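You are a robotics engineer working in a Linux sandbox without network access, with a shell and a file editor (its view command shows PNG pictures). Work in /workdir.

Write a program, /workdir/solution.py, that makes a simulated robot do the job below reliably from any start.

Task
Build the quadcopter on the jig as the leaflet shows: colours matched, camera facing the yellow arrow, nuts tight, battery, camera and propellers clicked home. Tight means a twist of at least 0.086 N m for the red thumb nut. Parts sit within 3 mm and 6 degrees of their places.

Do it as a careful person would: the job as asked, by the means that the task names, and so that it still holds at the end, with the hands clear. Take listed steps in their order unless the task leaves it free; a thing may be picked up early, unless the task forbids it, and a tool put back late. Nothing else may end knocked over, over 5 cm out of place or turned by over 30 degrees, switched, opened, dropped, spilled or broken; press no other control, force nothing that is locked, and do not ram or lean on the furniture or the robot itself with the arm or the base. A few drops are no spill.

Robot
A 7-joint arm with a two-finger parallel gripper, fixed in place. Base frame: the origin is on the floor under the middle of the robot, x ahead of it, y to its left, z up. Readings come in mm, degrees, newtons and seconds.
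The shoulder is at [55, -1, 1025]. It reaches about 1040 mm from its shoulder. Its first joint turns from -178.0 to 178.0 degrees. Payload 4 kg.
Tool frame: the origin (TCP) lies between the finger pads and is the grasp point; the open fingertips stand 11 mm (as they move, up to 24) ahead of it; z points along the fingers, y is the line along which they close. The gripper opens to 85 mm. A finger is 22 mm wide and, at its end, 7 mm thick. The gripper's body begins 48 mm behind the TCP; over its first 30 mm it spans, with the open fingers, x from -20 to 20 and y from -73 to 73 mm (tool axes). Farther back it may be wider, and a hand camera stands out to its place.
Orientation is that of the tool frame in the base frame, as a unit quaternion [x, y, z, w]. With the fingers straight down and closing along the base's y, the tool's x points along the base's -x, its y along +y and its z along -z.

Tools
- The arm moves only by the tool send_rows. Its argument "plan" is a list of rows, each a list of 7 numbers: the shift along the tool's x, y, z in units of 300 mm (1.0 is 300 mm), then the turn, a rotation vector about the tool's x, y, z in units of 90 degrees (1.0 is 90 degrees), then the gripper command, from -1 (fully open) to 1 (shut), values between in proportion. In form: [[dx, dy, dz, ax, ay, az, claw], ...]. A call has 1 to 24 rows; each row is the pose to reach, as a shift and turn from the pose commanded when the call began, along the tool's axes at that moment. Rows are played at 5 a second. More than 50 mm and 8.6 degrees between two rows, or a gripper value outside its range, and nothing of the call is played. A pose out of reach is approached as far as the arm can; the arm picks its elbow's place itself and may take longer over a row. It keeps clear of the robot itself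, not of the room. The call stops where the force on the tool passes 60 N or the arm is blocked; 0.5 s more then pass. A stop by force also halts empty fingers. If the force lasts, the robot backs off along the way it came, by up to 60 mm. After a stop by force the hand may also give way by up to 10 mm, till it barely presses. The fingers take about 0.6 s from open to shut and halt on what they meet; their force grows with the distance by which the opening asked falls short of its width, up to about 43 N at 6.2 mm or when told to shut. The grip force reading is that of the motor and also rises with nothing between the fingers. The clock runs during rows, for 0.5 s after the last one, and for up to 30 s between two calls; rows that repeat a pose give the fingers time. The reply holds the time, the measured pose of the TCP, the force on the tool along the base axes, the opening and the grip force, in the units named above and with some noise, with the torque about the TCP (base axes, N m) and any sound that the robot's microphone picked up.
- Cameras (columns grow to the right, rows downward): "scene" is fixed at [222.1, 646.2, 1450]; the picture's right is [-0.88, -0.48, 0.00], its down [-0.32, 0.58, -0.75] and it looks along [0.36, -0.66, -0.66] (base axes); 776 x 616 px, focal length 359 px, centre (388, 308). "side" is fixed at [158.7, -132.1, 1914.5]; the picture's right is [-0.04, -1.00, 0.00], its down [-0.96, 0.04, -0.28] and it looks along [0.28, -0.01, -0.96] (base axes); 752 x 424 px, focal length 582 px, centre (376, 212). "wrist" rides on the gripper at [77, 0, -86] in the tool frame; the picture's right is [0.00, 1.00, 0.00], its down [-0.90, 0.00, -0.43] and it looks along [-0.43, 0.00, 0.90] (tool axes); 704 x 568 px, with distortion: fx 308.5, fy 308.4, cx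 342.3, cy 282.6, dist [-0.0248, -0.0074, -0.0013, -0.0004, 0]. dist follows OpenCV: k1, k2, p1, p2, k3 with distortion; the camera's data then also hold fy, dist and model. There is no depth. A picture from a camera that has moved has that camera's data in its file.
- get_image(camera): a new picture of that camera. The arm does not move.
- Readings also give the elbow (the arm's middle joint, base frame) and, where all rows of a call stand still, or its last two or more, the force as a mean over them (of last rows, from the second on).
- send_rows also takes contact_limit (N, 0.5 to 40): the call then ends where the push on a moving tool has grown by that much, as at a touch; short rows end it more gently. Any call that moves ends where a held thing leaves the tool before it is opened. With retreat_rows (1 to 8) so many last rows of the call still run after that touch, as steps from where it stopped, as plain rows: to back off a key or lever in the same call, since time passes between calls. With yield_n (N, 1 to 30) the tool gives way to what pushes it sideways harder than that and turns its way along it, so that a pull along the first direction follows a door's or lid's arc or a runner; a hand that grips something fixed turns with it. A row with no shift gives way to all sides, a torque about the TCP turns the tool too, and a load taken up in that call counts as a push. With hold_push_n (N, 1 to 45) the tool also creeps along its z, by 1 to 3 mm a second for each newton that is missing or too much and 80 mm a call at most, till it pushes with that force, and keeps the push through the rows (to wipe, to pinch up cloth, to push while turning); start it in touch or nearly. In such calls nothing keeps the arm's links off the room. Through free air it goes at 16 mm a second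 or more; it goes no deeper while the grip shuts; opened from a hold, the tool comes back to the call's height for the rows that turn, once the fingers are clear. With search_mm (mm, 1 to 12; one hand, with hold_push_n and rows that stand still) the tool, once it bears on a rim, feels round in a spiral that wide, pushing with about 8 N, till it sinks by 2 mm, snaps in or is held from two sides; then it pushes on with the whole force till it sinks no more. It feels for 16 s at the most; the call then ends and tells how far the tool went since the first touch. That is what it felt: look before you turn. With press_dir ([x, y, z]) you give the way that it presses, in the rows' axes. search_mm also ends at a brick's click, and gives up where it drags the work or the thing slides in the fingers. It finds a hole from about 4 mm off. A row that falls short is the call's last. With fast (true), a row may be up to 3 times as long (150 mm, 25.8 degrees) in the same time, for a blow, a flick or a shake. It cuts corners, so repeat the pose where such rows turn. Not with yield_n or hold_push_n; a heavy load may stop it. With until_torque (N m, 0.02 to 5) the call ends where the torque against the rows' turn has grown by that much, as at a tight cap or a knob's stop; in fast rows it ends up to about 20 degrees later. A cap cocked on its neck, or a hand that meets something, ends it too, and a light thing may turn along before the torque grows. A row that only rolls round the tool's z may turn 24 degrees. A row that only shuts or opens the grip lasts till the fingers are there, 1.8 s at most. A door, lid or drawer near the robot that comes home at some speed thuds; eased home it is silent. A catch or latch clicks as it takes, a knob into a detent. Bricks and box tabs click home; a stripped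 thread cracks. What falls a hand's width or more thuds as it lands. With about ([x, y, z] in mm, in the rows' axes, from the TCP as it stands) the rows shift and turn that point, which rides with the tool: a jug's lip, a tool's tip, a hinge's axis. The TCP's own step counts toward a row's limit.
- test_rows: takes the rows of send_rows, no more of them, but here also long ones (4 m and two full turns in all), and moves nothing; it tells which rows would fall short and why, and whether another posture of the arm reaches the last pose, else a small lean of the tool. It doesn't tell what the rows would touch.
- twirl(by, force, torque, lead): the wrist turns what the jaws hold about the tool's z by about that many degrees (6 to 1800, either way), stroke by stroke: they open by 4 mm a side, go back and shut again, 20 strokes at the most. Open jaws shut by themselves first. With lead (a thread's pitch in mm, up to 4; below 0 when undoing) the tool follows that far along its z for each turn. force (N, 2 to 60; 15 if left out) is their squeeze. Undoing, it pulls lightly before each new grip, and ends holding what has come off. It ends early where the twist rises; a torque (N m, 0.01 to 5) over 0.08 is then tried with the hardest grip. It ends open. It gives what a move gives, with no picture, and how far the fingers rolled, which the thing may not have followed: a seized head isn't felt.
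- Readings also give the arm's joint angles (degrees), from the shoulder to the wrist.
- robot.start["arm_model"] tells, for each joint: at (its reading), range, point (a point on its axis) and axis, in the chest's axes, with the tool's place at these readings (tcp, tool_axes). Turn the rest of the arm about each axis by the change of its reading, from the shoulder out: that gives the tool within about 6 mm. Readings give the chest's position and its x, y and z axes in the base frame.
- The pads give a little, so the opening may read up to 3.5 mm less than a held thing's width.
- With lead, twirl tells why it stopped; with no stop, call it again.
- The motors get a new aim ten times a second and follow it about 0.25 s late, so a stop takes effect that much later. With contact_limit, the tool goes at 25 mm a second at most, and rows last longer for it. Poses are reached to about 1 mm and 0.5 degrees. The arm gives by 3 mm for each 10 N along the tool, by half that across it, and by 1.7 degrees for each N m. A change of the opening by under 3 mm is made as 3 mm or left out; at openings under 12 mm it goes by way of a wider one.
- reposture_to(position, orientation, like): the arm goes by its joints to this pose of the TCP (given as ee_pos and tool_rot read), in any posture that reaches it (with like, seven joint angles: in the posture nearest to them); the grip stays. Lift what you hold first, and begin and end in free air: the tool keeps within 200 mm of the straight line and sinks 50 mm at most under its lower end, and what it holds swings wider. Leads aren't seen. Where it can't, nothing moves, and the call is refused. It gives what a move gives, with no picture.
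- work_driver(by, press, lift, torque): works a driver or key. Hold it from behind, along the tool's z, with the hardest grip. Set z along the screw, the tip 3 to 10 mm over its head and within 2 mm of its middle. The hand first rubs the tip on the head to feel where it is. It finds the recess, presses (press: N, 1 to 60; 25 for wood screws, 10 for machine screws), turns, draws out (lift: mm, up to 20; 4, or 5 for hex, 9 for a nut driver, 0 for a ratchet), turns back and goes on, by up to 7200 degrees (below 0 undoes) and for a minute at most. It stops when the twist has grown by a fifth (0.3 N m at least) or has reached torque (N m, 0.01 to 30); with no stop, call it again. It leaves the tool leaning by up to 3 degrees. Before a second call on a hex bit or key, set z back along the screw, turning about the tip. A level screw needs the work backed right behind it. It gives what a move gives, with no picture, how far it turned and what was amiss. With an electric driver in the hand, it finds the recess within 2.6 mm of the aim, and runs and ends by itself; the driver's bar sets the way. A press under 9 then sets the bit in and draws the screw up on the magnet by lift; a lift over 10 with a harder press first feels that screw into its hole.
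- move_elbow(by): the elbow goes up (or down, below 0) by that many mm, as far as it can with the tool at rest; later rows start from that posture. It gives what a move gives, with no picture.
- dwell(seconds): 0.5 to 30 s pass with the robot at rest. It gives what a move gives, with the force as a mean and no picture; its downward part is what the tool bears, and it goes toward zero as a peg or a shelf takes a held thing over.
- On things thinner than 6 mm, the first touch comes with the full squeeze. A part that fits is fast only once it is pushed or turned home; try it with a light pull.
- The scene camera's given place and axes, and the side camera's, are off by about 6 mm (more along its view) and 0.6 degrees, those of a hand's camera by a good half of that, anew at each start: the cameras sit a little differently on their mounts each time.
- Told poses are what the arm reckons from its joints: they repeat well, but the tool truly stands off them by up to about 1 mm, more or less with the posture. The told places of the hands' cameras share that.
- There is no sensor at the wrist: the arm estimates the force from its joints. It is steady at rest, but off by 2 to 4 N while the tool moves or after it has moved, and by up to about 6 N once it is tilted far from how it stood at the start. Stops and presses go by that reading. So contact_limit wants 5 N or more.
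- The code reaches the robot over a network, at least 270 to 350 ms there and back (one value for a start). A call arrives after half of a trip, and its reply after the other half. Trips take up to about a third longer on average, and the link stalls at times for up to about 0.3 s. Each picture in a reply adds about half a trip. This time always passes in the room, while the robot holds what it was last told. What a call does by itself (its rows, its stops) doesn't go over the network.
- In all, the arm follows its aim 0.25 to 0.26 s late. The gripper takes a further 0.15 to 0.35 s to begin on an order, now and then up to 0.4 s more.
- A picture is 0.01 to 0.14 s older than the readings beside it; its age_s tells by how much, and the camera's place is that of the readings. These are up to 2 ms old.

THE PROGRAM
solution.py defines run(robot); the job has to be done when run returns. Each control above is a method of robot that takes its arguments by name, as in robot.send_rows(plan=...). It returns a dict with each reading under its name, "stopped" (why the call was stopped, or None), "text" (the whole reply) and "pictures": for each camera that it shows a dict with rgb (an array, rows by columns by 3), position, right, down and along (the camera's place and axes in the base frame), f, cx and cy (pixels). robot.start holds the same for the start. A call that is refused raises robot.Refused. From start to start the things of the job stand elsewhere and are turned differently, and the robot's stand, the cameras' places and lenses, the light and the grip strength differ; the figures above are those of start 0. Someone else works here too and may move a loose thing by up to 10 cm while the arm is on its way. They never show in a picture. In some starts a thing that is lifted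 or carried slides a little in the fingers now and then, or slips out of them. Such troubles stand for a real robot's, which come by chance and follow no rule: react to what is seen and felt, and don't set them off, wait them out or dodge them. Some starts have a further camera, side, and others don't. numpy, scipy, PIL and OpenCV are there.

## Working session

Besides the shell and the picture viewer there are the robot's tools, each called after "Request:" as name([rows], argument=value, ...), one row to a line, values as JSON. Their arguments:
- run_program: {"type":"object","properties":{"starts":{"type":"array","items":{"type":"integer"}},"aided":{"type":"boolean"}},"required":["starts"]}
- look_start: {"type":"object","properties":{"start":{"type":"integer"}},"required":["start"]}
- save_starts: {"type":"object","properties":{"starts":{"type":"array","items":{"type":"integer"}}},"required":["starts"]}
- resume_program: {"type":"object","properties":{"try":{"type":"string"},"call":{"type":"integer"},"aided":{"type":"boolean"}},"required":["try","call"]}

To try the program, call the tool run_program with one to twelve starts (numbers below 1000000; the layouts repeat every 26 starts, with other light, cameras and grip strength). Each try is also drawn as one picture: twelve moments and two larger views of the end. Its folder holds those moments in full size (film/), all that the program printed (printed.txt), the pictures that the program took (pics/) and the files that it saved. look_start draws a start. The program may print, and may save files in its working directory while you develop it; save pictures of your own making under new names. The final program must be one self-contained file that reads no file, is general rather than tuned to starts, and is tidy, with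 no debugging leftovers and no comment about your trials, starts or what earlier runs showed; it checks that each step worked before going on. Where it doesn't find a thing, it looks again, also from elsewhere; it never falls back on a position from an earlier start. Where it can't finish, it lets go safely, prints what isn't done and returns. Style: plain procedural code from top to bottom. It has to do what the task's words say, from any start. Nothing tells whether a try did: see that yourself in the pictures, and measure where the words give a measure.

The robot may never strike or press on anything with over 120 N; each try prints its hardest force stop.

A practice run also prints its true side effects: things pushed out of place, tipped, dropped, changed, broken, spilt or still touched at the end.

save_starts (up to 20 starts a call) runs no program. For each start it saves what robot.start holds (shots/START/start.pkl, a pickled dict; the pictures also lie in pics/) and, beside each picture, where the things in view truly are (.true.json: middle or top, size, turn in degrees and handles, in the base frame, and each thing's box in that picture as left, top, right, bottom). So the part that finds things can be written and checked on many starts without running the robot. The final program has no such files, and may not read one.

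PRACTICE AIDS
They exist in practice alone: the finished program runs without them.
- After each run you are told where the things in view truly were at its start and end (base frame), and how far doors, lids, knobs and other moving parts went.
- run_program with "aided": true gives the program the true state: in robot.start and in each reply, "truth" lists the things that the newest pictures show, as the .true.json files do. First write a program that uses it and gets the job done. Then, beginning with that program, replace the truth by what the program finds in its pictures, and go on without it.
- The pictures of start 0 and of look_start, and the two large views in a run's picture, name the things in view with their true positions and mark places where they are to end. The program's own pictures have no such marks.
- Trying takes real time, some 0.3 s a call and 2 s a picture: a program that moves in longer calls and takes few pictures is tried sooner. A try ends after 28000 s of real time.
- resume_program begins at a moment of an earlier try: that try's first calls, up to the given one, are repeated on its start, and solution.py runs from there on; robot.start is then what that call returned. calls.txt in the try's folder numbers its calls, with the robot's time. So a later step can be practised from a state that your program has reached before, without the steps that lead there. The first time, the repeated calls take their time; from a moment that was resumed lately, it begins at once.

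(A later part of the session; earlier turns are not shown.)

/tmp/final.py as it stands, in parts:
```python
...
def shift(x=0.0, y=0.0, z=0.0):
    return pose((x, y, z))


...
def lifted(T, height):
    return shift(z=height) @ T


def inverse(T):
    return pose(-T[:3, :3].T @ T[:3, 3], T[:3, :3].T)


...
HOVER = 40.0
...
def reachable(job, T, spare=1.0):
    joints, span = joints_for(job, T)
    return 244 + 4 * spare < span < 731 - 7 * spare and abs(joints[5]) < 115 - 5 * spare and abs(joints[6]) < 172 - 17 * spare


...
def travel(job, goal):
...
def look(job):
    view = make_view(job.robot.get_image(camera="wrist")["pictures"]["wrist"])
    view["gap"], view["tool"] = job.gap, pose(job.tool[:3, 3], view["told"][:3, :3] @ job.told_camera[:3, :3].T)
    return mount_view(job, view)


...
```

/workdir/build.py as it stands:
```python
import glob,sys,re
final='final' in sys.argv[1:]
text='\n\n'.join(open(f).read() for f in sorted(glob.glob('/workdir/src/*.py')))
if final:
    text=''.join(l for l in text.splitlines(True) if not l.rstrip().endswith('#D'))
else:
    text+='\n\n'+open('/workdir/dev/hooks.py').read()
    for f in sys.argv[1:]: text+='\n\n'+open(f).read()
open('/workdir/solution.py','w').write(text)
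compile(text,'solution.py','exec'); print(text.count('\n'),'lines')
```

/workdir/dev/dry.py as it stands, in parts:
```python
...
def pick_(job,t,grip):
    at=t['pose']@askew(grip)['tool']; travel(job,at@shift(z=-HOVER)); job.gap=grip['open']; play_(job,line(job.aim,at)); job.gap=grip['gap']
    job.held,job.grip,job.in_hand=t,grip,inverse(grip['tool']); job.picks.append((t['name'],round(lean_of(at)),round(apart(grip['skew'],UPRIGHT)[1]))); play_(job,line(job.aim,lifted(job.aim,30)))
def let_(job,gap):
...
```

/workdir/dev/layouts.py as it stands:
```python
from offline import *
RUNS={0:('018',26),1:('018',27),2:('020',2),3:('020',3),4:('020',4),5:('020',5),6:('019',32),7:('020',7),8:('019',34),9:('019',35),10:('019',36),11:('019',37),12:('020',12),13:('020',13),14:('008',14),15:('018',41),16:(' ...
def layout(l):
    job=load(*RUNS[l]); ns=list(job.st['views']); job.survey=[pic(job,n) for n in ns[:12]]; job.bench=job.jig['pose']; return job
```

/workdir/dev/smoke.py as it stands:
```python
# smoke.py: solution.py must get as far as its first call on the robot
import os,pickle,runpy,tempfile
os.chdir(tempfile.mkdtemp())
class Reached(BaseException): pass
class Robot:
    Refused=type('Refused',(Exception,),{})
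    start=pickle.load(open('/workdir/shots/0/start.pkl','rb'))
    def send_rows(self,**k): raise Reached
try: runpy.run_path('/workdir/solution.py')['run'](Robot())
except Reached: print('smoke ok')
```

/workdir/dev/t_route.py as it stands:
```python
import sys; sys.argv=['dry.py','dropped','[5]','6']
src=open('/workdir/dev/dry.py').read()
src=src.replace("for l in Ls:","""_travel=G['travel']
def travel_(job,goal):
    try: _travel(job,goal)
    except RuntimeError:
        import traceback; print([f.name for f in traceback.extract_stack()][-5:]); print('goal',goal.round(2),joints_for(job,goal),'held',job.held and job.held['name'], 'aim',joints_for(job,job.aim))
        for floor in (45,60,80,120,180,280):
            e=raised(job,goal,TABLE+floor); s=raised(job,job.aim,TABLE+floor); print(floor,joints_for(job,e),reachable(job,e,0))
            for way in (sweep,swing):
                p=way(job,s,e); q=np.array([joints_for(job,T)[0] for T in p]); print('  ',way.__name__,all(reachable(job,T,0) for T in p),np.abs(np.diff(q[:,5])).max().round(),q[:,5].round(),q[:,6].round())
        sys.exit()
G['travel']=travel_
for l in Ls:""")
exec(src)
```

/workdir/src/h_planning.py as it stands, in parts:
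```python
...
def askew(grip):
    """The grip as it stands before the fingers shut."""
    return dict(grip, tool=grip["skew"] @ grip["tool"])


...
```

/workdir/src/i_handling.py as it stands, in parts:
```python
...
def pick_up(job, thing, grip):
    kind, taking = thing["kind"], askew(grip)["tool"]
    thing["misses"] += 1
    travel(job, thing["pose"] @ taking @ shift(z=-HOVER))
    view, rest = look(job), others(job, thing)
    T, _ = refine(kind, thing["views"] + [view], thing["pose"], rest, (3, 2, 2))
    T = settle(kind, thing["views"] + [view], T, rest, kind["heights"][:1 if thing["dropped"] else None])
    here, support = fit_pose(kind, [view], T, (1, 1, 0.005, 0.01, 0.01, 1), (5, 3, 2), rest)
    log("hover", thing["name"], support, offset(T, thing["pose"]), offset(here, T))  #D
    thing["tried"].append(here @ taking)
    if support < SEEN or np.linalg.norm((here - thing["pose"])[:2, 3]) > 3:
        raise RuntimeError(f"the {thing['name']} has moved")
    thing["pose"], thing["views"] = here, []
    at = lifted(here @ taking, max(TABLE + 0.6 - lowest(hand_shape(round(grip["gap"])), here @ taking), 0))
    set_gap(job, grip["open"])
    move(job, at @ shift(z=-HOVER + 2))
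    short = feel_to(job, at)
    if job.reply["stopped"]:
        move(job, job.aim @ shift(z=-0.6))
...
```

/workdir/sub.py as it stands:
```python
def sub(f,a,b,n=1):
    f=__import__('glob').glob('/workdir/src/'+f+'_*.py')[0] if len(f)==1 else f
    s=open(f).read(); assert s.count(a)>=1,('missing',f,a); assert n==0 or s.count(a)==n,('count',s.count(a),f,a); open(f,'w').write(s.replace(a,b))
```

```bash
cd /workdir/dev && sed -i "s/^G\['travel'\]=travel_/G['travel']=travel=travel_/" t_route.py && timeout 400 python t_route.py 2>&1 | tr -d '\n' | sed 's/  */ /g; s/\] \([0-9]* (array\)/]\n\1/g' | cut -c1-700 | head -12
```

```text
['fit_part', 'set_aside', 'take', 'pick_', 'travel_']goal [[ 0.68 0.26 -0.68 179.29] [ 0.18 -0.97 -0.18 587.72] [ -0.71 0. -0.71 795.75] [ 0. 0. 0. 1. ]] (array([ 62.85, 82.25, 0. , 20.02, -33.51, 108.26, -49.72]), np.float64(724.2421463068899)) held None aim (array([88.55, 18.63, 0. , 84.98, 0. , 76.4 , 0. ]), np.float64(546.8958218893245))45 (array([ 62.24, 84.83, 0. , 12.04, -34.36, 113.09, -52.41]), np.float64(731.2318262580831)) False sweep False 9.0 [ 76. 75. 75. 76. 76. 77. 79. 80. 82. 85. 88. 91. 95. 99. 104. 113.] [ -1. -2. -4. -5. -7. -9. -12. -14. -17. -20. -24. -28. -32. -37. -43. -52.] swing False 2.0 [ 79. 81. 84. 86. 89. 91. 94. 96. 98. 101. 103. 106. 108. 111. 113.] [ -3. -7.
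```

```bash
cd /workdir && python - <<'E'
from sub import sub
sub('h', '''        if not all(reachable(job, U) for U in (T, T @ shift(z=-HOVER))) or not reachable(job, lifted(T, 30), 0.5):
''', '''        stands = ((T, 1), (T @ shift(z=-HOVER), 1), (T @ shift(z=-HOVER - 30), 0), (lifted(T, 30), 0.5))
        if not all(reachable(job, U, spare) for U, spare in stands):
''')
sub('a', '''import functools
''', '''"""Builds the quadcopter on its jig: plate, arms, deck, nuts, battery, camera and propellers, in the leaflet's order.

Things are found by fitting models of their shapes to the hand camera's pictures. Each part is measured where it lies,
again in the fingers and again in its seat; a step that fails is taken up anew from a fresh look."""

import functools
''')
E
(timeout 570 python dev/dry.py dropped "[5]" $(seq 0 12) > /tmp/d1.txt 2>&1 &) ; timeout 560 python dev/dry.py dropped "[5]" $(seq 13 25) > /tmp/d2.txt 2>&1; sleep 12; cat /tmp/d1.txt /tmp/d2.txt | cut -c1-330
```

```text
13 5 FAIL the orange arm can't be fitted [576.  38.   4.] r521 up[-1.  0.  0.] 33s can 30 leaf 4 bend 12 aside ['green ar', 'deck', 'SLIDE', 'orange a'] {'the deck was in the way': 1, 'unwind': 22, 'no free way': 22}
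```

```bash
cd /workdir && (timeout 570 python dev/dry.py plain "[0]" $(seq 0 12) > /tmp/d1.txt 2>&1 &) ; timeout 560 python dev/dry.py plain "[0]" $(seq 13 25) > /tmp/d2.txt 2>&1; sleep 12; cat /tmp/d1.txt /tmp/d2.txt | awk '{print $1,$3,$6,$8,$10, NF}' | tr '\n' ';'
```

```text
0 ok 30 16 8 13;1 ok 30 14 18 12;2 ok 30 30 12 14;3 ok 30 24 7 20;4 ok 30 18 -29 12;5 ok 30 25 7 12;6 ok 30 16 12 12;7 ok 30 30 12 12;8 ok 30 19 3 12;9 ok 30 18 11 12;10 ok 30 14 12 12;11 ok 30 13 16 13;12 ok 30 20 10 19;13 ok 30 30 10 20;14 ok 30 30 15 12;15 ok 30 18 -30 21;16 ok 30 14 20 21;17 ok 30 14 -26 12;18 ok 30 19 14 20;19 ok 30 26 -14 12;20 ok 30 30 18 20;21 ok 30 15 12 22;22 ok 30 13 16 12;23 ok 30 29 10 20;24 ok 30 16 12 13;25 ok 30 13 9 12;
```

```bash
cd /workdir/dev && sed -i "s/'\[5\]','6'\]/'[5]','13']/" t_route.py && timeout 400 python t_route.py 2>&1 | tr -d '\n' | sed 's/  */ /g; s/\] \([0-9]* (array\)/]\n\1/g' | cut -c1-1500 | head -4
```

```text
['build', 'fit_part', 'take', 'pick_', 'travel_']goal [[ 0.57 -0. 0.82 350.14] [ -0. -1. -0. 335.67] [ 0.82 0. -0.57 788.26] [ 0. 0. 0. 1. ]] (array([ 83.77, 52.62, 0. , 126.8 , -84.18, -54.94, 0.7 ]), np.float64(342.66004449165865)) held None aim (array([53.25, 18.63, 0. , 84.98, 0. , 76.4 , 0. ]), np.float64(546.8958218893247))45 (array([ 86.62, 50.61, 0. , 127.4 , -88.02, -54.91, 2.44]), np.float64(339.44088215678033)) True sweep True 106.0 [ 71. 65. 60. 55. 50. 46. 43. 41. 40. 40. 42. 44. 47. 51. -55.] [ -7. -14. -22. -31. -41. -53. -66. -81. -97. -112. -128. -142. -155. -167. 2.] swing True 5.0 [ 72. 67. 62. 57. 52. 47. 42. 37. 33. 28. 23. 18. 13. 8. 3. -1. -6. -11. -16. -21. -26. -31. -35. -40. -45. -50. -55.] [0. 0. 0. 0. 0. 1. 1. 1. 1. 1. 1. 1. 1. 1. 1. 1. 2. 2. 2. 2. 2. 2. 2. 2. 2. 2. 2.]60 (array([ 90.28, 48.03, 0. , 127.83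, 86.83, 55.12, -174.95]), np.float64(337.1061943727399)) False sweep False 5.0 [71. 66. 60. 56. 51. 48. 45. 43. 42. 42. 43. 45. 48. 52. 55.] [ -7. -14. -22. -32. -42. -54. -67. -81. -96. -111. -126. -140. -153. -164. -175.] swing False 1.0 [76. 75. 75. 74. 73. 73. 72. 72. 71. 70. 70. 69. 68. 68. 67. 67. 66. 65. 65. 64. 64. 63. 62. 62. 61. 61. 60. 59. 59. 58. 58. 57. 56. 56. 55.] [ -5. -10. -15. -20. -25. -30. -35. -40. -45. -50. -55. -60. -65. -70. -75. -80. -85. -90. -95. -100. -105. -110. -115. -120. -125. -130. -135. -140. -145. -150. -155. -160. -165. -170. -175.]80 (array([ 95.14, 44.62, 0. , 127.82, 79.71, 56.02, -170.91]), np.float64(337.1
```

```bash
cd /workdir && python - <<'E'
from sub import sub
sub('i', '''    thing["misses"] += 1
''', '''    thing["misses"] += 1
    thing["tried"].append(thing["pose"] @ taking)
''')
sub('i', '''    thing["tried"].append(here @ taking)
''', '')
sub('dev/dry.py', "    at=t['pose']@askew(grip)['tool']; travel(", "    at=t['pose']@askew(grip)['tool']; t['misses']+=1; t['tried'].append(at); travel(")
sub('dev/dry.py', "job.held,job.grip,job.in_hand=t,grip,inverse(grip['tool']);", "job.held,job.grip,job.in_hand=t,grip,inverse(grip['tool']); t['misses']=0;")
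E
(timeout 570 python dev/dry.py dropped "[5,6]" 13 0 2 4 6 8 10 > /tmp/d1.txt 2>&1 &) ; timeout 560 python dev/dry.py dropped "[6]" $(seq 14 25) > /tmp/d2.txt 2>&1; sleep 15; cat /tmp/d1.txt /tmp/d2.txt | cut -c1-330; pgrep -fc dry.py; python build.py && python dev/smoke.py
```

```text
2
1872 lines
smoke ok
```

```bash
cd /workdir && sleep 60; ps aux | grep "python dev/dr" | grep -v grep | wc -l; cat /tmp/d1.txt | cut -c1-300; cp solution.py dev/solution_032.py
```

```text
0
```

Request:
run_program(starts=[157,158,161,162,163,164,165,166,168,170,172,174])

```text
start 157: the program ran to its end; ended at 1727 s after 603 calls; force stops 0; side effects: none; picture: runs/032_start157/film.png
truly, at the start (base frame, mm): studded bottom plate middle [447.0, 119.0, 767.0], turned 15.0 degrees; green motor arm middle [146.0, 425.0, 758.0], turned 146.0 degrees; orange motor arm middle [256.0, 395.0, 758.0], turned 39.0 degrees; green motor arm middle [251.0, 522.0, 758.0], turned -94.0 degrees; orange motor arm middle [153.0, 762.0, 758.0], turned 1.0 degrees; top deck middle [576.0, 291.0, 762.0], turned 167.0 degrees; red thumb nut middle [298.0, 673.0, 747.0], turned 104.0 degrees; red thumb nut middle [450.0, 738.0, 747.0], turned -40.0 degrees; red thumb nut middle [-1.0, 628.0, 747.0], turned -51.0 degrees; red thumb nut middle [180.0, 472.0, 747.0], turned -80.0 degrees; blue flight battery middle [356.0, 571.0, 753.0], turned -62.0 degrees; white nose camera middle [38.0, 604.0, 750.0], turned -158.0 degrees; green two-blade propeller middle [698.0, 114.0, 764.0], turned -54.0 degrees; orange two-blade propeller middle [747.0, 144.0, 764.0], turned -61.0 degrees; green two-blade propeller middle [846.0, 205.0, 764.0], turned -56.0 degrees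; orange two-blade propeller middle [796.0, 175.0, 764.0], turned -63.0 degrees
truly, at the end (base frame, mm): studded bottom plate middle [428.0, 365.0, 770.0], turned -45.0 degrees; green motor arm middle [504.0, 365.0, 781.0], turned 0.0 degrees; orange motor arm middle [427.0, 290.0, 781.0], turned -90.0 degrees; green motor arm middle [352.0, 365.0, 781.0], turned 180.0 degrees; orange motor arm middle [428.0, 440.0, 781.0], turned 90.0 degrees; top deck middle [429.0, 365.0, 774.0], turned -45.0 degrees; red thumb nut middle [428.0, 322.0, 778.0], turned 146.0 degrees; red thumb nut middle [470.0, 364.0, 778.0], turned -8.0 degrees; red thumb nut middle [428.0, 407.0, 778.0], turned -135.0 degrees; red thumb nut middle [386.0, 365.0, 778.0], turned 140.0 degrees; blue flight battery middle [437.0, 374.0, 785.0], turned -45.0 degrees; white nose camera middle [387.0, 324.0, 786.0], turned -46.0 degrees; green two-blade propeller middle [308.0, 365.0, 791.0], turned -1.0 degrees; orange two-blade propeller middle [427.0, 245.0, 791.0], turned 91.0 degrees; green two-blade propeller middle [549.0, 365.0, 791.0], turned 0.0 degrees; orange two-blade propeller middle [429.0, 485.0, 791.0], turned 92.0 degrees
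The quadcopter is built.

start 158: the program ran to its end; ended at 1841 s after 701 calls; force stops 0; side effects: none; picture: runs/032_start158/film.png
truly, at the start (base frame, mm): studded bottom plate middle [561.0, 31.0, 767.0], turned 109.0 degrees; green motor arm middle [442.0, 140.0, 758.0], turned -60.0 degrees; orange motor arm middle [250.0, 348.0, 758.0], turned 161.0 degrees; green motor arm middle [636.0, 343.0, 758.0], turned -42.0 degrees; orange motor arm middle [362.0, 441.0, 758.0], turned -20.0 degrees; top deck middle [710.0, 197.0, 753.0], turned 161.0 degrees; red thumb nut middle [330.0, 636.0, 747.0], turned 109.0 degrees; red thumb nut middle [474.0, 335.0, 756.0], turned -143.0 degrees; red thumb nut middle [316.0, 272.0, 747.0], turned 51.0 degrees; red thumb nut middle [230.0, 592.0, 747.0], turned 69.0 degrees; blue flight battery middle [391.0, 558.0, 753.0], turned 158.0 degrees; white nose camera middle [432.0, 364.0, 750.0], turned 116.0 degrees; green two-blade propeller middle [687.0, -83.0, 764.0], turned -51.0 degrees; orange two-blade propeller middle [735.0, -50.0, 764.0], turned -58.0 degrees; green two-blade propeller middle [830.0, 17.0, 764.0], turned -53.0 degrees; orange two-blade propeller middle [782.0, -16.0, 764.0], turned -60.0 degrees
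truly, at the end (base frame, mm): studded bottom plate middle [534.0, 258.0, 770.0], turned 135.0 degrees; green motor arm middle [610.0, 258.0, 781.0], turned 0.0 degrees; orange motor arm middle [533.0, 333.0, 781.0], turned 90.0 degrees; green motor arm middle [457.0, 257.0, 781.0], turned -180.0 degrees; orange motor arm middle [534.0, 182.0, 781.0], turned -90.0 degrees; top deck middle [534.0, 258.0, 774.0], turned -45.0 degrees; red thumb nut middle [576.0, 258.0, 778.0], turned 27.0 degrees; red thumb nut middle [491.0, 258.0, 778.0], turned 145.0 degrees; red thumb nut middle [534.0, 215.0, 778.0], turned -51.0 degrees; red thumb nut middle [533.0, 300.0, 778.0], turned 73.0 degrees; blue flight battery middle [543.0, 267.0, 785.0], turned 135.0 degrees; white nose camera middle [492.0, 216.0, 786.0], turned -44.0 degrees; green two-blade propeller middle [413.0, 257.0, 791.0], turned -1.0 degrees; orange two-blade propeller middle [534.0, 138.0, 791.0], turned 92.0 degrees; green two-blade propeller middle [654.0, 258.0, 791.0], turned -1.0 degrees; orange two-blade propeller middle [533.0, 377.0, 791.0], turned 91.0 degrees
Trying again: no grip on the nut
Trying again: the nut slipped out of the fingers
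The orange propeller is fast, but the pictures don't bear out its place.
Trying again: the green propeller has slid in the fingers
The quadcopter is built.

start 161: the program ran to its end; ended at 1773 s after 624 calls; force stops 0; side effects: none; picture: runs/032_start161/film.png
truly, at the start (base frame, mm): studded bottom plate middle [541.0, -46.0, 765.0], turned 126.0 degrees; green motor arm middle [244.0, 269.0, 758.0], turned 141.0 degrees; orange motor arm middle [400.0, 352.0, 758.0], turned -82.0 degrees; green motor arm middle [534.0, 441.0, 758.0], turned -51.0 degrees; orange motor arm middle [333.0, 290.0, 758.0], turned 130.0 degrees; top deck middle [762.0, 81.0, 763.0], turned 129.0 degrees; red thumb nut middle [293.0, 563.0, 747.0], turned 67.0 degrees; red thumb nut middle [330.0, 204.0, 747.0], turned 47.0 degrees; red thumb nut middle [193.0, 518.0, 747.0], turned 13.0 degrees; red thumb nut middle [267.0, 360.0, 747.0], turned 109.0 degrees; blue flight battery middle [99.0, 466.0, 753.0], turned 57.0 degrees; white nose camera middle [677.0, 295.0, 750.0], turned 62.0 degrees; green two-blade propeller middle [702.0, -149.0, 764.0], turned -59.0 degrees; orange two-blade propeller middle [754.0, -122.0, 764.0], turned -66.0 degrees; green two-blade propeller middle [857.0, -69.0, 764.0], turned -61.0 degrees; orange two-blade propeller middle [805.0, -96.0, 764.0], turned -68.0 degrees
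truly, at the end (base frame, mm): studded bottom plate middle [534.0, 188.0, 770.0], turned 135.0 degrees; green motor arm middle [610.0, 188.0, 781.0], turned 0.0 degrees; orange motor arm middle [534.0, 113.0, 781.0], turned -90.0 degrees; green motor arm middle [459.0, 188.0, 781.0], turned 179.0 degrees; orange motor arm middle [534.0, 263.0, 781.0], turned 90.0 degrees; top deck middle [535.0, 188.0, 774.0], turned -45.0 degrees; red thumb nut middle [577.0, 188.0, 778.0], turned -29.0 degrees; red thumb nut middle [492.0, 188.0, 778.0], turned -67.0 degrees; red thumb nut middle [535.0, 230.0, 778.0], turned -64.0 degrees; red thumb nut middle [534.0, 146.0, 778.0], turned -46.0 degrees; blue flight battery middle [543.0, 197.0, 785.0], turned 135.0 degrees; white nose camera middle [493.0, 146.0, 786.0], turned -45.0 degrees; green two-blade propeller middle [414.0, 188.0, 791.0], turned -2.0 degrees; orange two-blade propeller middle [534.0, 69.0, 791.0], turned 91.0 degrees; green two-blade propeller middle [654.0, 188.0, 791.0], turned -1.0 degrees; orange two-blade propeller middle [535.0, 308.0, 791.0], turned 91.0 degrees
Trying again: the battery slipped out of the fingers
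The quadcopter is built.

start 162: the program ran to its end; ended at 1984 s after 720 calls; force stops 0; side effects: none; picture: runs/032_start162/film.png
truly, at the start (base frame, mm): studded bottom plate middle [516.0, 62.0, 764.0], turned -119.0 degrees; green motor arm middle [235.0, 299.0, 758.0], turned -21.0 degrees; orange motor arm middle [358.0, 481.0, 758.0], turned 128.0 degrees; green motor arm middle [326.0, 423.0, 758.0], turned 141.0 degrees; orange motor arm middle [248.0, 403.0, 758.0], turned 148.0 degrees; top deck middle [647.0, 176.0, 749.0], turned 144.0 degrees; red thumb nut middle [514.0, 573.0, 747.0], turned -32.0 degrees; red thumb nut middle [58.0, 439.0, 747.0], turned 148.0 degrees; red thumb nut middle [558.0, 669.0, 747.0], turned 167.0 degrees; red thumb nut middle [303.0, 656.0, 747.0], turned 169.0 degrees; blue flight battery middle [439.0, 516.0, 753.0], turned -52.0 degrees; white nose camera middle [521.0, 432.0, 750.0], turned 22.0 degrees; green two-blade propeller middle [697.0, -11.0, 764.0], turned -64.0 degrees; orange two-blade propeller middle [751.0, 10.0, 764.0], turned -71.0 degrees; green two-blade propeller middle [859.0, 52.0, 764.0], turned -66.0 degrees; orange two-blade propeller middle [805.0, 31.0, 764.0], turned -73.0 degrees
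truly, at the end (base frame, mm): studded bottom plate middle [463.0, 259.0, 770.0], turned -45.0 degrees; green motor arm middle [540.0, 259.0, 781.0], turned 0.0 degrees; orange motor arm middle [463.0, 183.0, 781.0], turned -90.0 degrees; green motor arm middle [387.0, 258.0, 781.0], turned -180.0 degrees; orange motor arm middle [463.0, 334.0, 781.0], turned 90.0 degrees; top deck middle [464.0, 259.0, 774.0], turned -46.0 degrees; red thumb nut middle [421.0, 259.0, 778.0], turned -83.0 degrees; red thumb nut middle [464.0, 301.0, 778.0], turned 78.0 degrees; red thumb nut middle [463.0, 216.0, 778.0], turned -132.0 degrees; red thumb nut middle [506.0, 258.0, 778.0], turned 113.0 degrees; blue flight battery middle [473.0, 268.0, 785.0], turned -45.0 degrees; white nose camera middle [422.0, 218.0, 786.0], turned -45.0 degrees; green two-blade propeller middle [343.0, 258.0, 791.0], turned -1.0 degrees; orange two-blade propeller middle [463.0, 139.0, 791.0], turned 91.0 degrees; green two-blade propeller middle [584.0, 258.0, 791.0], turned -2.0 degrees; orange two-blade propeller middle [464.0, 378.0, 791.0], turned 92.0 degrees
Trying again: the nut slipped out of the fingers
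Trying again: the nut has moved
Trying again: the camera has slid in the fingers
The quadcopter is built.

start 163: the program ran to its end; ended at 1725 s after 592 calls; force stops 0; side effects: none; picture: runs/032_start163/film.png
truly, at the start (base frame, mm): studded bottom plate middle [317.0, -104.0, 756.0], turned -156.0 degrees; green motor arm middle [305.0, 84.0, 758.0], turned 60.0 degrees; orange motor arm middle [546.0, 372.0, 758.0], turned -164.0 degrees; green motor arm middle [537.0, 158.0, 758.0], turned -1.0 degrees; orange motor arm middle [391.0, 141.0, 758.0], turned 93.0 degrees; top deck middle [571.0, -247.0, 763.0], turned 82.0 degrees; red thumb nut middle [376.0, 230.0, 747.0], turned -85.0 degrees; red thumb nut middle [580.0, 102.0, 747.0], turned 39.0 degrees; red thumb nut middle [549.0, 46.0, 747.0], turned -163.0 degrees; red thumb nut middle [500.0, -19.0, 756.0], turned 10.0 degrees; blue flight battery middle [617.0, 3.0, 753.0], turned 169.0 degrees; white nose camera middle [311.0, 361.0, 750.0], turned 101.0 degrees; green two-blade propeller middle [337.0, -470.0, 764.0], turned -85.0 degrees; orange two-blade propeller middle [395.0, -469.0, 764.0], turned -92.0 degrees; green two-blade propeller middle [511.0, -466.0, 764.0], turned -87.0 degrees; orange two-blade propeller middle [453.0, -468.0, 764.0], turned -94.0 degrees
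truly, at the end (base frame, mm): studded bottom plate middle [461.0, -95.0, 770.0], turned -91.0 degrees; green motor arm middle [407.0, -42.0, 781.0], turned 135.0 degrees; orange motor arm middle [514.0, -42.0, 781.0], turned 45.0 degrees; green motor arm middle [514.0, -150.0, 781.0], turned -45.0 degrees; orange motor arm middle [407.0, -148.0, 781.0], turned -135.0 degrees; top deck middle [461.0, -95.0, 774.0], turned -91.0 degrees; red thumb nut middle [491.0, -65.0, 778.0], turned -147.0 degrees; red thumb nut middle [490.0, -125.0, 778.0], turned -25.0 degrees; red thumb nut middle [430.0, -125.0, 778.0], turned 1.0 degrees; red thumb nut middle [431.0, -65.0, 778.0], turned -55.0 degrees; blue flight battery middle [473.0, -95.0, 785.0], turned 89.0 degrees; white nose camera middle [402.0, -94.0, 786.0], turned -91.0 degrees; green two-blade propeller middle [545.0, -181.0, 791.0], turned -46.0 degrees; orange two-blade propeller middle [545.0, -11.0, 791.0], turned 47.0 degrees; green two-blade propeller middle [376.0, -11.0, 791.0], turned -46.0 degrees; orange two-blade propeller middle [375.0, -179.0, 791.0], turned 47.0 degrees
The quadcopter is built.

start 164: the program ran to its end; ended at 1813 s after 637 calls; force stops 0; side effects: none; picture: runs/032_start164/film.png
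truly, at the start (base frame, mm): studded bottom plate middle [585.0, 72.0, 764.0], turned 124.0 degrees; green motor arm middle [291.0, 338.0, 758.0], turned 156.0 degrees; orange motor arm middle [517.0, 473.0, 758.0], turned 43.0 degrees; green motor arm middle [395.0, 194.0, 758.0], turned 141.0 degrees; orange motor arm middle [488.0, 672.0, 758.0], turned -56.0 degrees; top deck middle [716.0, 282.0, 760.0], turned 52.0 degrees; red thumb nut middle [436.0, 360.0, 747.0], turned 113.0 degrees; red thumb nut middle [129.0, 410.0, 747.0], turned -163.0 degrees; red thumb nut middle [340.0, 415.0, 747.0], turned 57.0 degrees; red thumb nut middle [378.0, 432.0, 747.0], turned -111.0 degrees; blue flight battery middle [218.0, 568.0, 753.0], turned -20.0 degrees; white nose camera middle [153.0, 509.0, 750.0], turned -83.0 degrees; green two-blade propeller middle [773.0, -9.0, 764.0], turned -42.0 degrees; orange two-blade propeller middle [815.0, 31.0, 764.0], turned -49.0 degrees; green two-blade propeller middle [898.0, 112.0, 764.0], turned -44.0 degrees; orange two-blade propeller middle [856.0, 72.0, 764.0], turned -51.0 degrees
truly, at the end (base frame, mm): studded bottom plate middle [534.0, 259.0, 770.0], turned 134.0 degrees; green motor arm middle [611.0, 258.0, 781.0], turned 0.0 degrees; orange motor arm middle [534.0, 183.0, 781.0], turned -90.0 degrees; green motor arm middle [459.0, 258.0, 781.0], turned 180.0 degrees; orange motor arm middle [534.0, 334.0, 781.0], turned 90.0 degrees; top deck middle [535.0, 259.0, 774.0], turned -46.0 degrees; red thumb nut middle [492.0, 259.0, 778.0], turned 98.0 degrees; red thumb nut middle [535.0, 301.0, 778.0], turned 121.0 degrees; red thumb nut middle [577.0, 258.0, 778.0], turned 19.0 degrees; red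 thumb nut middle [534.0, 216.0, 778.0], turned 141.0 degrees; blue flight battery middle [543.0, 268.0, 785.0], turned -46.0 degrees; white nose camera middle [492.0, 218.0, 786.0], turned -46.0 degrees; green two-blade propeller middle [415.0, 259.0, 791.0], turned -1.0 degrees; orange two-blade propeller middle [533.0, 139.0, 791.0], turned 92.0 degrees; green two-blade propeller middle [655.0, 258.0, 791.0], turned -3.0 degrees; orange two-blade propeller middle [534.0, 378.0, 791.0], turned 91.0 degrees
Trying again: the orange arm has slid in the fingers
Trying again: the camera has slid in the fingers
The quadcopter is built.

start 165: the program ran to its end; ended at 1733 s after 623 calls; force stops 0; side effects: none; picture: runs/032_start165/film.png
truly, at the start (base frame, mm): studded bottom plate middle [565.0, 53.0, 764.0], turned -138.0 degrees; green motor arm middle [135.0, 426.0, 758.0], turned -43.0 degrees; orange motor arm middle [485.0, 609.0, 758.0], turned 22.0 degrees; green motor arm middle [528.0, 494.0, 758.0], turned -73.0 degrees; orange motor arm middle [218.0, 573.0, 758.0], turned -134.0 degrees; top deck middle [719.0, 171.0, 759.0], turned 36.0 degrees; red thumb nut middle [367.0, 211.0, 747.0], turned 141.0 degrees; red thumb nut middle [302.0, 423.0, 747.0], turned -179.0 degrees; red thumb nut middle [346.0, 599.0, 747.0], turned -114.0 degrees; red thumb nut middle [263.0, 392.0, 747.0], turned 58.0 degrees; blue flight battery middle [460.0, 408.0, 753.0], turned -166.0 degrees; white nose camera middle [601.0, 415.0, 750.0], turned 87.0 degrees; green two-blade propeller middle [695.0, -51.0, 764.0], turned -55.0 degrees; orange two-blade propeller middle [745.0, -21.0, 764.0], turned -62.0 degrees; green two-blade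 propeller middle [845.0, 39.0, 764.0], turned -57.0 degrees; orange two-blade propeller middle [795.0, 9.0, 764.0], turned -64.0 degrees
truly, at the end (base frame, mm): studded bottom plate middle [534.0, 259.0, 770.0], turned -46.0 degrees; green motor arm middle [611.0, 258.0, 781.0], turned 0.0 degrees; orange motor arm middle [533.0, 183.0, 781.0], turned -90.0 degrees; green motor arm middle [459.0, 259.0, 781.0], turned 180.0 degrees; orange motor arm middle [534.0, 334.0, 781.0], turned 90.0 degrees; top deck middle [535.0, 259.0, 774.0], turned -45.0 degrees; red thumb nut middle [492.0, 259.0, 778.0], turned 64.0 degrees; red thumb nut middle [534.0, 216.0, 778.0], turned 51.0 degrees; red thumb nut middle [535.0, 301.0, 778.0], turned -168.0 degrees; red thumb nut middle [577.0, 258.0, 778.0], turned -24.0 degrees; blue flight battery middle [543.0, 267.0, 785.0], turned 135.0 degrees; white nose camera middle [493.0, 217.0, 786.0], turned -45.0 degrees; green two-blade propeller middle [415.0, 259.0, 791.0], turned -1.0 degrees; orange two-blade propeller middle [533.0, 139.0, 791.0], turned 91.0 degrees; green two-blade propeller middle [655.0, 258.0, 791.0], turned -1.0 degrees; orange two-blade propeller middle [534.0, 378.0, 791.0], turned 92.0 degrees
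Trying again: the orange arm has slid in the fingers
The quadcopter is built.

start 166: the program ran to its end; ended at 1892 s after 700 calls; force stops 0; side effects: none; picture: runs/032_start166/film.png
truly, at the start (base frame, mm): studded bottom plate middle [364.0, -370.0, 763.0], turned -170.0 degrees; green motor arm middle [315.0, 27.0, 758.0], turned 95.0 degrees; orange motor arm middle [632.0, -280.0, 758.0], turned 106.0 degrees; green motor arm middle [424.0, 31.0, 758.0], turned -63.0 degrees; orange motor arm middle [516.0, 66.0, 758.0], turned 82.0 degrees; top deck middle [631.0, -527.0, 746.0], turned 174.0 degrees; red thumb nut middle [304.0, -151.0, 747.0], turned -160.0 degrees; red thumb nut middle [507.0, 318.0, 747.0], turned 120.0 degrees; red thumb nut middle [575.0, 120.0, 747.0], turned 179.0 degrees; red thumb nut middle [388.0, 227.0, 755.0], turned -153.0 degrees; blue flight battery middle [740.0, 77.0, 753.0], turned 57.0 degrees; white nose camera middle [649.0, -166.0, 750.0], turned 158.0 degrees; green two-blade propeller middle [347.0, -538.0, 764.0], turned -82.0 degrees; orange two-blade propeller middle [405.0, -534.0, 764.0], turned -89.0 degrees; green two-blade propeller middle [521.0, -525.0, 764.0], turned -84.0 degrees; orange two-blade propeller middle [463.0, -529.0, 764.0], turned -91.0 degrees
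truly, at the end (base frame, mm): studded bottom plate middle [461.0, -195.0, 770.0], turned -90.0 degrees; green motor arm middle [514.0, -249.0, 781.0], turned -45.0 degrees; orange motor arm middle [407.0, -248.0, 781.0], turned -135.0 degrees; green motor arm middle [407.0, -141.0, 781.0], turned 135.0 degrees; orange motor arm middle [514.0, -142.0, 781.0], turned 45.0 degrees; top deck middle [461.0, -195.0, 774.0], turned -90.0 degrees; red thumb nut middle [431.0, -165.0, 778.0], turned 140.0 degrees; red thumb nut middle [491.0, -165.0, 778.0], turned 53.0 degrees; red thumb nut middle [430.0, -225.0, 778.0], turned 49.0 degrees; red thumb nut middle [490.0, -225.0, 778.0], turned 44.0 degrees; blue flight battery middle [473.0, -195.0, 785.0], turned 89.0 degrees; white nose camera middle [402.0, -195.0, 786.0], turned -90.0 degrees; green two-blade propeller middle [546.0, -281.0, 791.0], turned -47.0 degrees; orange two-blade propeller middle [545.0, -111.0, 791.0], turned 46.0 degrees; green two-blade propeller middle [376.0, -110.0, 791.0], turned -47.0 degrees; orange two-blade propeller middle [376.0, -280.0, 791.0], turned 47.0 degrees
Looking again: the leaflet isn't seen
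Looking again: the leaflet isn't seen
Trying again: the orange arm slipped out of the fingers
The quadcopter is built.

start 168: the program ran to its end; ended at 1367 s after 393 calls; force stops 0; side effects: none; picture: runs/032_start168/film.png
truly, at the start (base frame, mm): studded bottom plate middle [323.0, -379.0, 760.0], turned -171.0 degrees; green motor arm middle [316.0, 16.0, 758.0], turned 92.0 degrees; orange motor arm middle [591.0, 211.0, 758.0], turned -153.0 degrees; green motor arm middle [636.0, 108.0, 758.0], turned -174.0 degrees; orange motor arm middle [395.0, -95.0, 758.0], turned -8.0 degrees; top deck middle [536.0, -407.0, 763.0], turned -82.0 degrees; red thumb nut middle [409.0, 51.0, 747.0], turned 40.0 degrees; red thumb nut middle [298.0, -160.0, 747.0], turned -109.0 degrees; red thumb nut middle [515.0, -185.0, 756.0], turned -3.0 degrees; red thumb nut middle [494.0, -8.0, 747.0], turned -101.0 degrees; blue flight battery middle [535.0, -62.0, 753.0], turned -78.0 degrees; white nose camera middle [491.0, 203.0, 750.0], turned -2.0 degrees; green two-blade propeller middle [310.0, -567.0, 764.0], turned -95.0 degrees; orange two-blade propeller middle [368.0, -575.0, 764.0], turned -102.0 degrees; green two-blade propeller middle [482.0, -593.0, 764.0], turned -97.0 degrees; orange two-blade propeller middle [425.0, -584.0, 764.0], turned -104.0 degrees
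truly, at the end (base frame, mm): studded bottom plate middle [459.0, -245.0, 770.0], turned -90.0 degrees; green motor arm middle [406.0, -191.0, 781.0], turned 136.0 degrees; orange motor arm middle [513.0, -192.0, 781.0], turned 44.0 degrees; green motor arm middle [513.0, -299.0, 781.0], turned -45.0 degrees; orange motor arm middle [406.0, -299.0, 781.0], turned -135.0 degrees; top deck middle [460.0, -246.0, 774.0], turned -90.0 degrees; red thumb nut middle [409.0, 51.0, 747.0], turned 40.0 degrees; red thumb nut middle [298.0, -160.0, 747.0], turned -109.0 degrees; red thumb nut middle [515.0, -185.0, 756.0], turned -3.0 degrees; red thumb nut middle [494.0, -8.0, 747.0], turned -101.0 degrees; blue flight battery middle [535.0, -62.0, 753.0], turned -78.0 degrees; white nose camera middle [491.0, 203.0, 750.0], turned -2.0 degrees; green two-blade propeller middle [310.0, -567.0, 764.0], turned -95.0 degrees; orange two-blade propeller middle [368.0, -575.0, 764.0], turned -102.0 degrees; green two-blade propeller middle [482.0, -593.0, 764.0], turned -97.0 degrees; orange two-blade propeller middle [425.0, -584.0, 764.0], turned -104.0 degrees
Trying again: there is no way to move the nut
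Trying again: there is no way to move the nut
Trying again: there is no way to move the nut
Trying again: there is no way to move the nut
Trying again: there is no way to move the nut
Trying again: there is no way to move the nut
Trying again: there is no way to move the nut
Trying again: there is no way to move the nut
Trying again: there is no way to move the nut
Trying again: there is no way to move the nut
Trying again: there is no way to move the nut
Trying again: there is no way to move the nut
Trying again: there is no way to move the nut
Trying again: there is no way to move the nut
Trying again: there is no way to move the nut
Trying again: there is no way to move the nut
Trying again: there is no way to move the nut
Trying again: there is no way to move the nut
Trying again: there is no way to move the nut
Trying again: there is no way to move the nut
Trying again: there is no way to move the nut
Trying again: there is no way to move the nut
Trying again: there is no way to move the nut
Trying again: there is no way to move the nut
Trying again: there is no way to move the nut
Not done: the nut can't be fitted. Not fitted: green propeller, green propeller, orange propeller, orange propeller, battery, nut, nut, nut, nut, camera

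start 170: the program ran to its end; ended at 1746 s after 595 calls; force stops 0; side effects: none; picture: runs/032_start170/film.png
truly, at the start (base frame, mm): studded bottom plate middle [493.0, 150.0, 761.0], turned 62.0 degrees; green motor arm middle [187.0, 392.0, 758.0], turned 69.0 degrees; orange motor arm middle [62.0, 688.0, 758.0], turned -135.0 degrees; green motor arm middle [283.0, 497.0, 758.0], turned 136.0 degrees; orange motor arm middle [187.0, 566.0, 758.0], turned -144.0 degrees; top deck middle [577.0, 367.0, 751.0], turned -136.0 degrees; red thumb nut middle [338.0, 512.0, 747.0], turned -179.0 degrees; red thumb nut middle [190.0, 749.0, 747.0], turned -91.0 degrees; red thumb nut middle [272.0, 654.0, 747.0], turned 108.0 degrees; red thumb nut middle [333.0, 634.0, 747.0], turned 159.0 degrees; blue flight battery middle [488.0, 458.0, 753.0], turned -66.0 degrees; white nose camera middle [397.0, 573.0, 750.0], turned 104.0 degrees; green two-blade propeller middle [596.0, -65.0, 764.0], turned -23.0 degrees; orange two-blade propeller middle [623.0, -14.0, 764.0], turned -30.0 degrees; green two-blade propeller middle [676.0, 89.0, 764.0], turned -25.0 degrees; orange two-blade propeller middle [649.0, 38.0, 764.0], turned -32.0 degrees
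truly, at the end (base frame, mm): studded bottom plate middle [393.0, 329.0, 770.0], turned 135.0 degrees; green motor arm middle [469.0, 329.0, 781.0], turned 0.0 degrees; orange motor arm middle [393.0, 405.0, 781.0], turned 90.0 degrees; green motor arm middle [317.0, 329.0, 781.0], turned 180.0 degrees; orange motor arm middle [393.0, 254.0, 781.0], turned -90.0 degrees; top deck middle [393.0, 330.0, 774.0], turned -45.0 degrees; red thumb nut middle [350.0, 330.0, 778.0], turned 69.0 degrees; red thumb nut middle [393.0, 372.0, 778.0], turned -137.0 degrees; red thumb nut middle [435.0, 329.0, 778.0], turned 40.0 degrees; red thumb nut middle [392.0, 287.0, 778.0], turned -161.0 degrees; blue flight battery middle [402.0, 338.0, 785.0], turned -45.0 degrees; white nose camera middle [351.0, 288.0, 786.0], turned -45.0 degrees; green two-blade propeller middle [513.0, 329.0, 791.0], turned -1.0 degrees; orange two-blade propeller middle [393.0, 449.0, 791.0], turned 92.0 degrees; green two-blade propeller middle [273.0, 329.0, 791.0], turned -1.0 degrees; orange two-blade propeller middle [393.0, 210.0, 791.0], turned 91.0 degrees
The quadcopter is built.

start 172: the program ran to its end; ended at 1527 s after 473 calls; force stops 0; side effects: none; picture: runs/032_start172/film.png
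truly, at the start (base frame, mm): studded bottom plate middle [553.0, 128.0, 764.0], turned -4.0 degrees; green motor arm middle [266.0, 382.0, 758.0], turned -24.0 degrees; orange motor arm middle [421.0, 482.0, 758.0], turned 111.0 degrees; green motor arm middle [144.0, 610.0, 758.0], turned -137.0 degrees; orange motor arm middle [300.0, 472.0, 758.0], turned 135.0 degrees; top deck middle [732.0, 300.0, 763.0], turned -30.0 degrees; red thumb nut middle [388.0, 586.0, 747.0], turned 80.0 degrees; red thumb nut middle [568.0, 567.0, 747.0], turned -155.0 degrees; red thumb nut middle [272.0, 691.0, 747.0], turned 151.0 degrees; red thumb nut middle [496.0, 256.0, 756.0], turned 6.0 degrees; blue flight battery middle [464.0, 766.0, 753.0], turned -126.0 degrees; white nose camera middle [330.0, 744.0, 750.0], turned 132.0 degrees; green two-blade propeller middle [704.0, -13.0, 764.0], turned -35.0 degrees; orange two-blade propeller middle [740.0, 32.0, 764.0], turned -42.0 degrees; green two-blade propeller middle [814.0, 122.0, 764.0], turned -37.0 degrees; orange two-blade propeller middle [777.0, 77.0, 764.0], turned -44.0 degrees
truly, at the end (base frame, mm): studded bottom plate middle [533.0, 329.0, 770.0], turned -45.0 degrees; green motor arm middle [458.0, 329.0, 781.0], turned 179.0 degrees; orange motor arm middle [533.0, 253.0, 781.0], turned -90.0 degrees; green motor arm middle [609.0, 329.0, 781.0], turned 0.0 degrees; orange motor arm middle [533.0, 404.0, 781.0], turned 90.0 degrees; top deck middle [533.0, 329.0, 774.0], turned -44.0 degrees; red thumb nut middle [575.0, 329.0, 778.0], turned 32.0 degrees; red thumb nut middle [533.0, 286.0, 778.0], turned 94.0 degrees; red thumb nut middle [533.0, 371.0, 778.0], turned 95.0 degrees; red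 thumb nut middle [491.0, 329.0, 778.0], turned -110.0 degrees; blue flight battery middle [464.0, 766.0, 753.0], turned -126.0 degrees; white nose camera middle [330.0, 744.0, 750.0], turned 132.0 degrees; green two-blade propeller middle [704.0, -13.0, 764.0], turned -35.0 degrees; orange two-blade propeller middle [740.0, 32.0, 764.0], turned -42.0 degrees; green two-blade propeller middle [814.0, 122.0, 764.0], turned -37.0 degrees; orange two-blade propeller middle [777.0, 77.0, 764.0], turned -44.0 degrees
Trying again: the plate doesn't sit in the fingers as it should
Trying again: the nut was in the way
Not done: no battery is to be seen. Not fitted: green propeller, green propeller, orange propeller, orange propeller, battery, camera

start 174: the program ran to its end; ended at 1842 s after 682 calls; force stops 0; side effects: none; picture: runs/032_start174/film.png
truly, at the start (base frame, mm): studded bottom plate middle [486.0, 100.0, 767.0], turned 37.0 degrees; green motor arm middle [367.0, 460.0, 758.0], turned -131.0 degrees; orange motor arm middle [243.0, 327.0, 758.0], turned 37.0 degrees; green motor arm middle [448.0, 523.0, 758.0], turned 128.0 degrees; orange motor arm middle [288.0, 637.0, 758.0], turned -37.0 degrees; top deck middle [629.0, 216.0, 763.0], turned -23.0 degrees; red thumb nut middle [489.0, 665.0, 747.0], turned -38.0 degrees; red thumb nut middle [210.0, 386.0, 747.0], turned -118.0 degrees; red thumb nut middle [236.0, 546.0, 747.0], turned 177.0 degrees; red thumb nut middle [482.0, 282.0, 756.0], turned 140.0 degrees; blue flight battery middle [283.0, 471.0, 753.0], turned -42.0 degrees; white nose camera middle [214.0, 709.0, 750.0], turned -177.0 degrees; green two-blade propeller middle [670.0, -35.0, 764.0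], turned -21.0 degrees; orange two-blade propeller middle [695.0, 18.0, 764.0], turned -28.0 degrees; green two-blade propeller middle [744.0, 123.0, 764.0], turned -23.0 degrees; orange two-blade propeller middle [719.0, 70.0, 764.0], turned -30.0 degrees
truly, at the end (base frame, mm): studded bottom plate middle [428.0, 294.0, 770.0], turned 135.0 degrees; green motor arm middle [352.0, 294.0, 781.0], turned 180.0 degrees; orange motor arm middle [428.0, 219.0, 781.0], turned -90.0 degrees; green motor arm middle [504.0, 294.0, 781.0], turned 0.0 degrees; orange motor arm middle [428.0, 369.0, 781.0], turned 90.0 degrees; top deck middle [428.0, 294.0, 774.0], turned -45.0 degrees; red thumb nut middle [428.0, 337.0, 778.0], turned -28.0 degrees; red thumb nut middle [428.0, 252.0, 778.0], turned 87.0 degrees; red thumb nut middle [470.0, 294.0, 778.0], turned 142.0 degrees; red thumb nut middle [386.0, 294.0, 778.0], turned 94.0 degrees; blue flight battery middle [437.0, 303.0, 785.0], turned -45.0 degrees; white nose camera middle [386.0, 252.0, 786.0], turned -45.0 degrees; green two-blade propeller middle [548.0, 294.0, 791.0], turned -1.0 degrees; orange two-blade propeller middle [427.0, 414.0, 791.0], turned 91.0 degrees; green two-blade propeller middle [308.0, 294.0, 791.0], turned -1.0 degrees; orange two-blade propeller middle [428.0, 174.0, 791.0], turned 92.0 degrees
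Trying again: the nut was in the way
The quadcopter is built.
```

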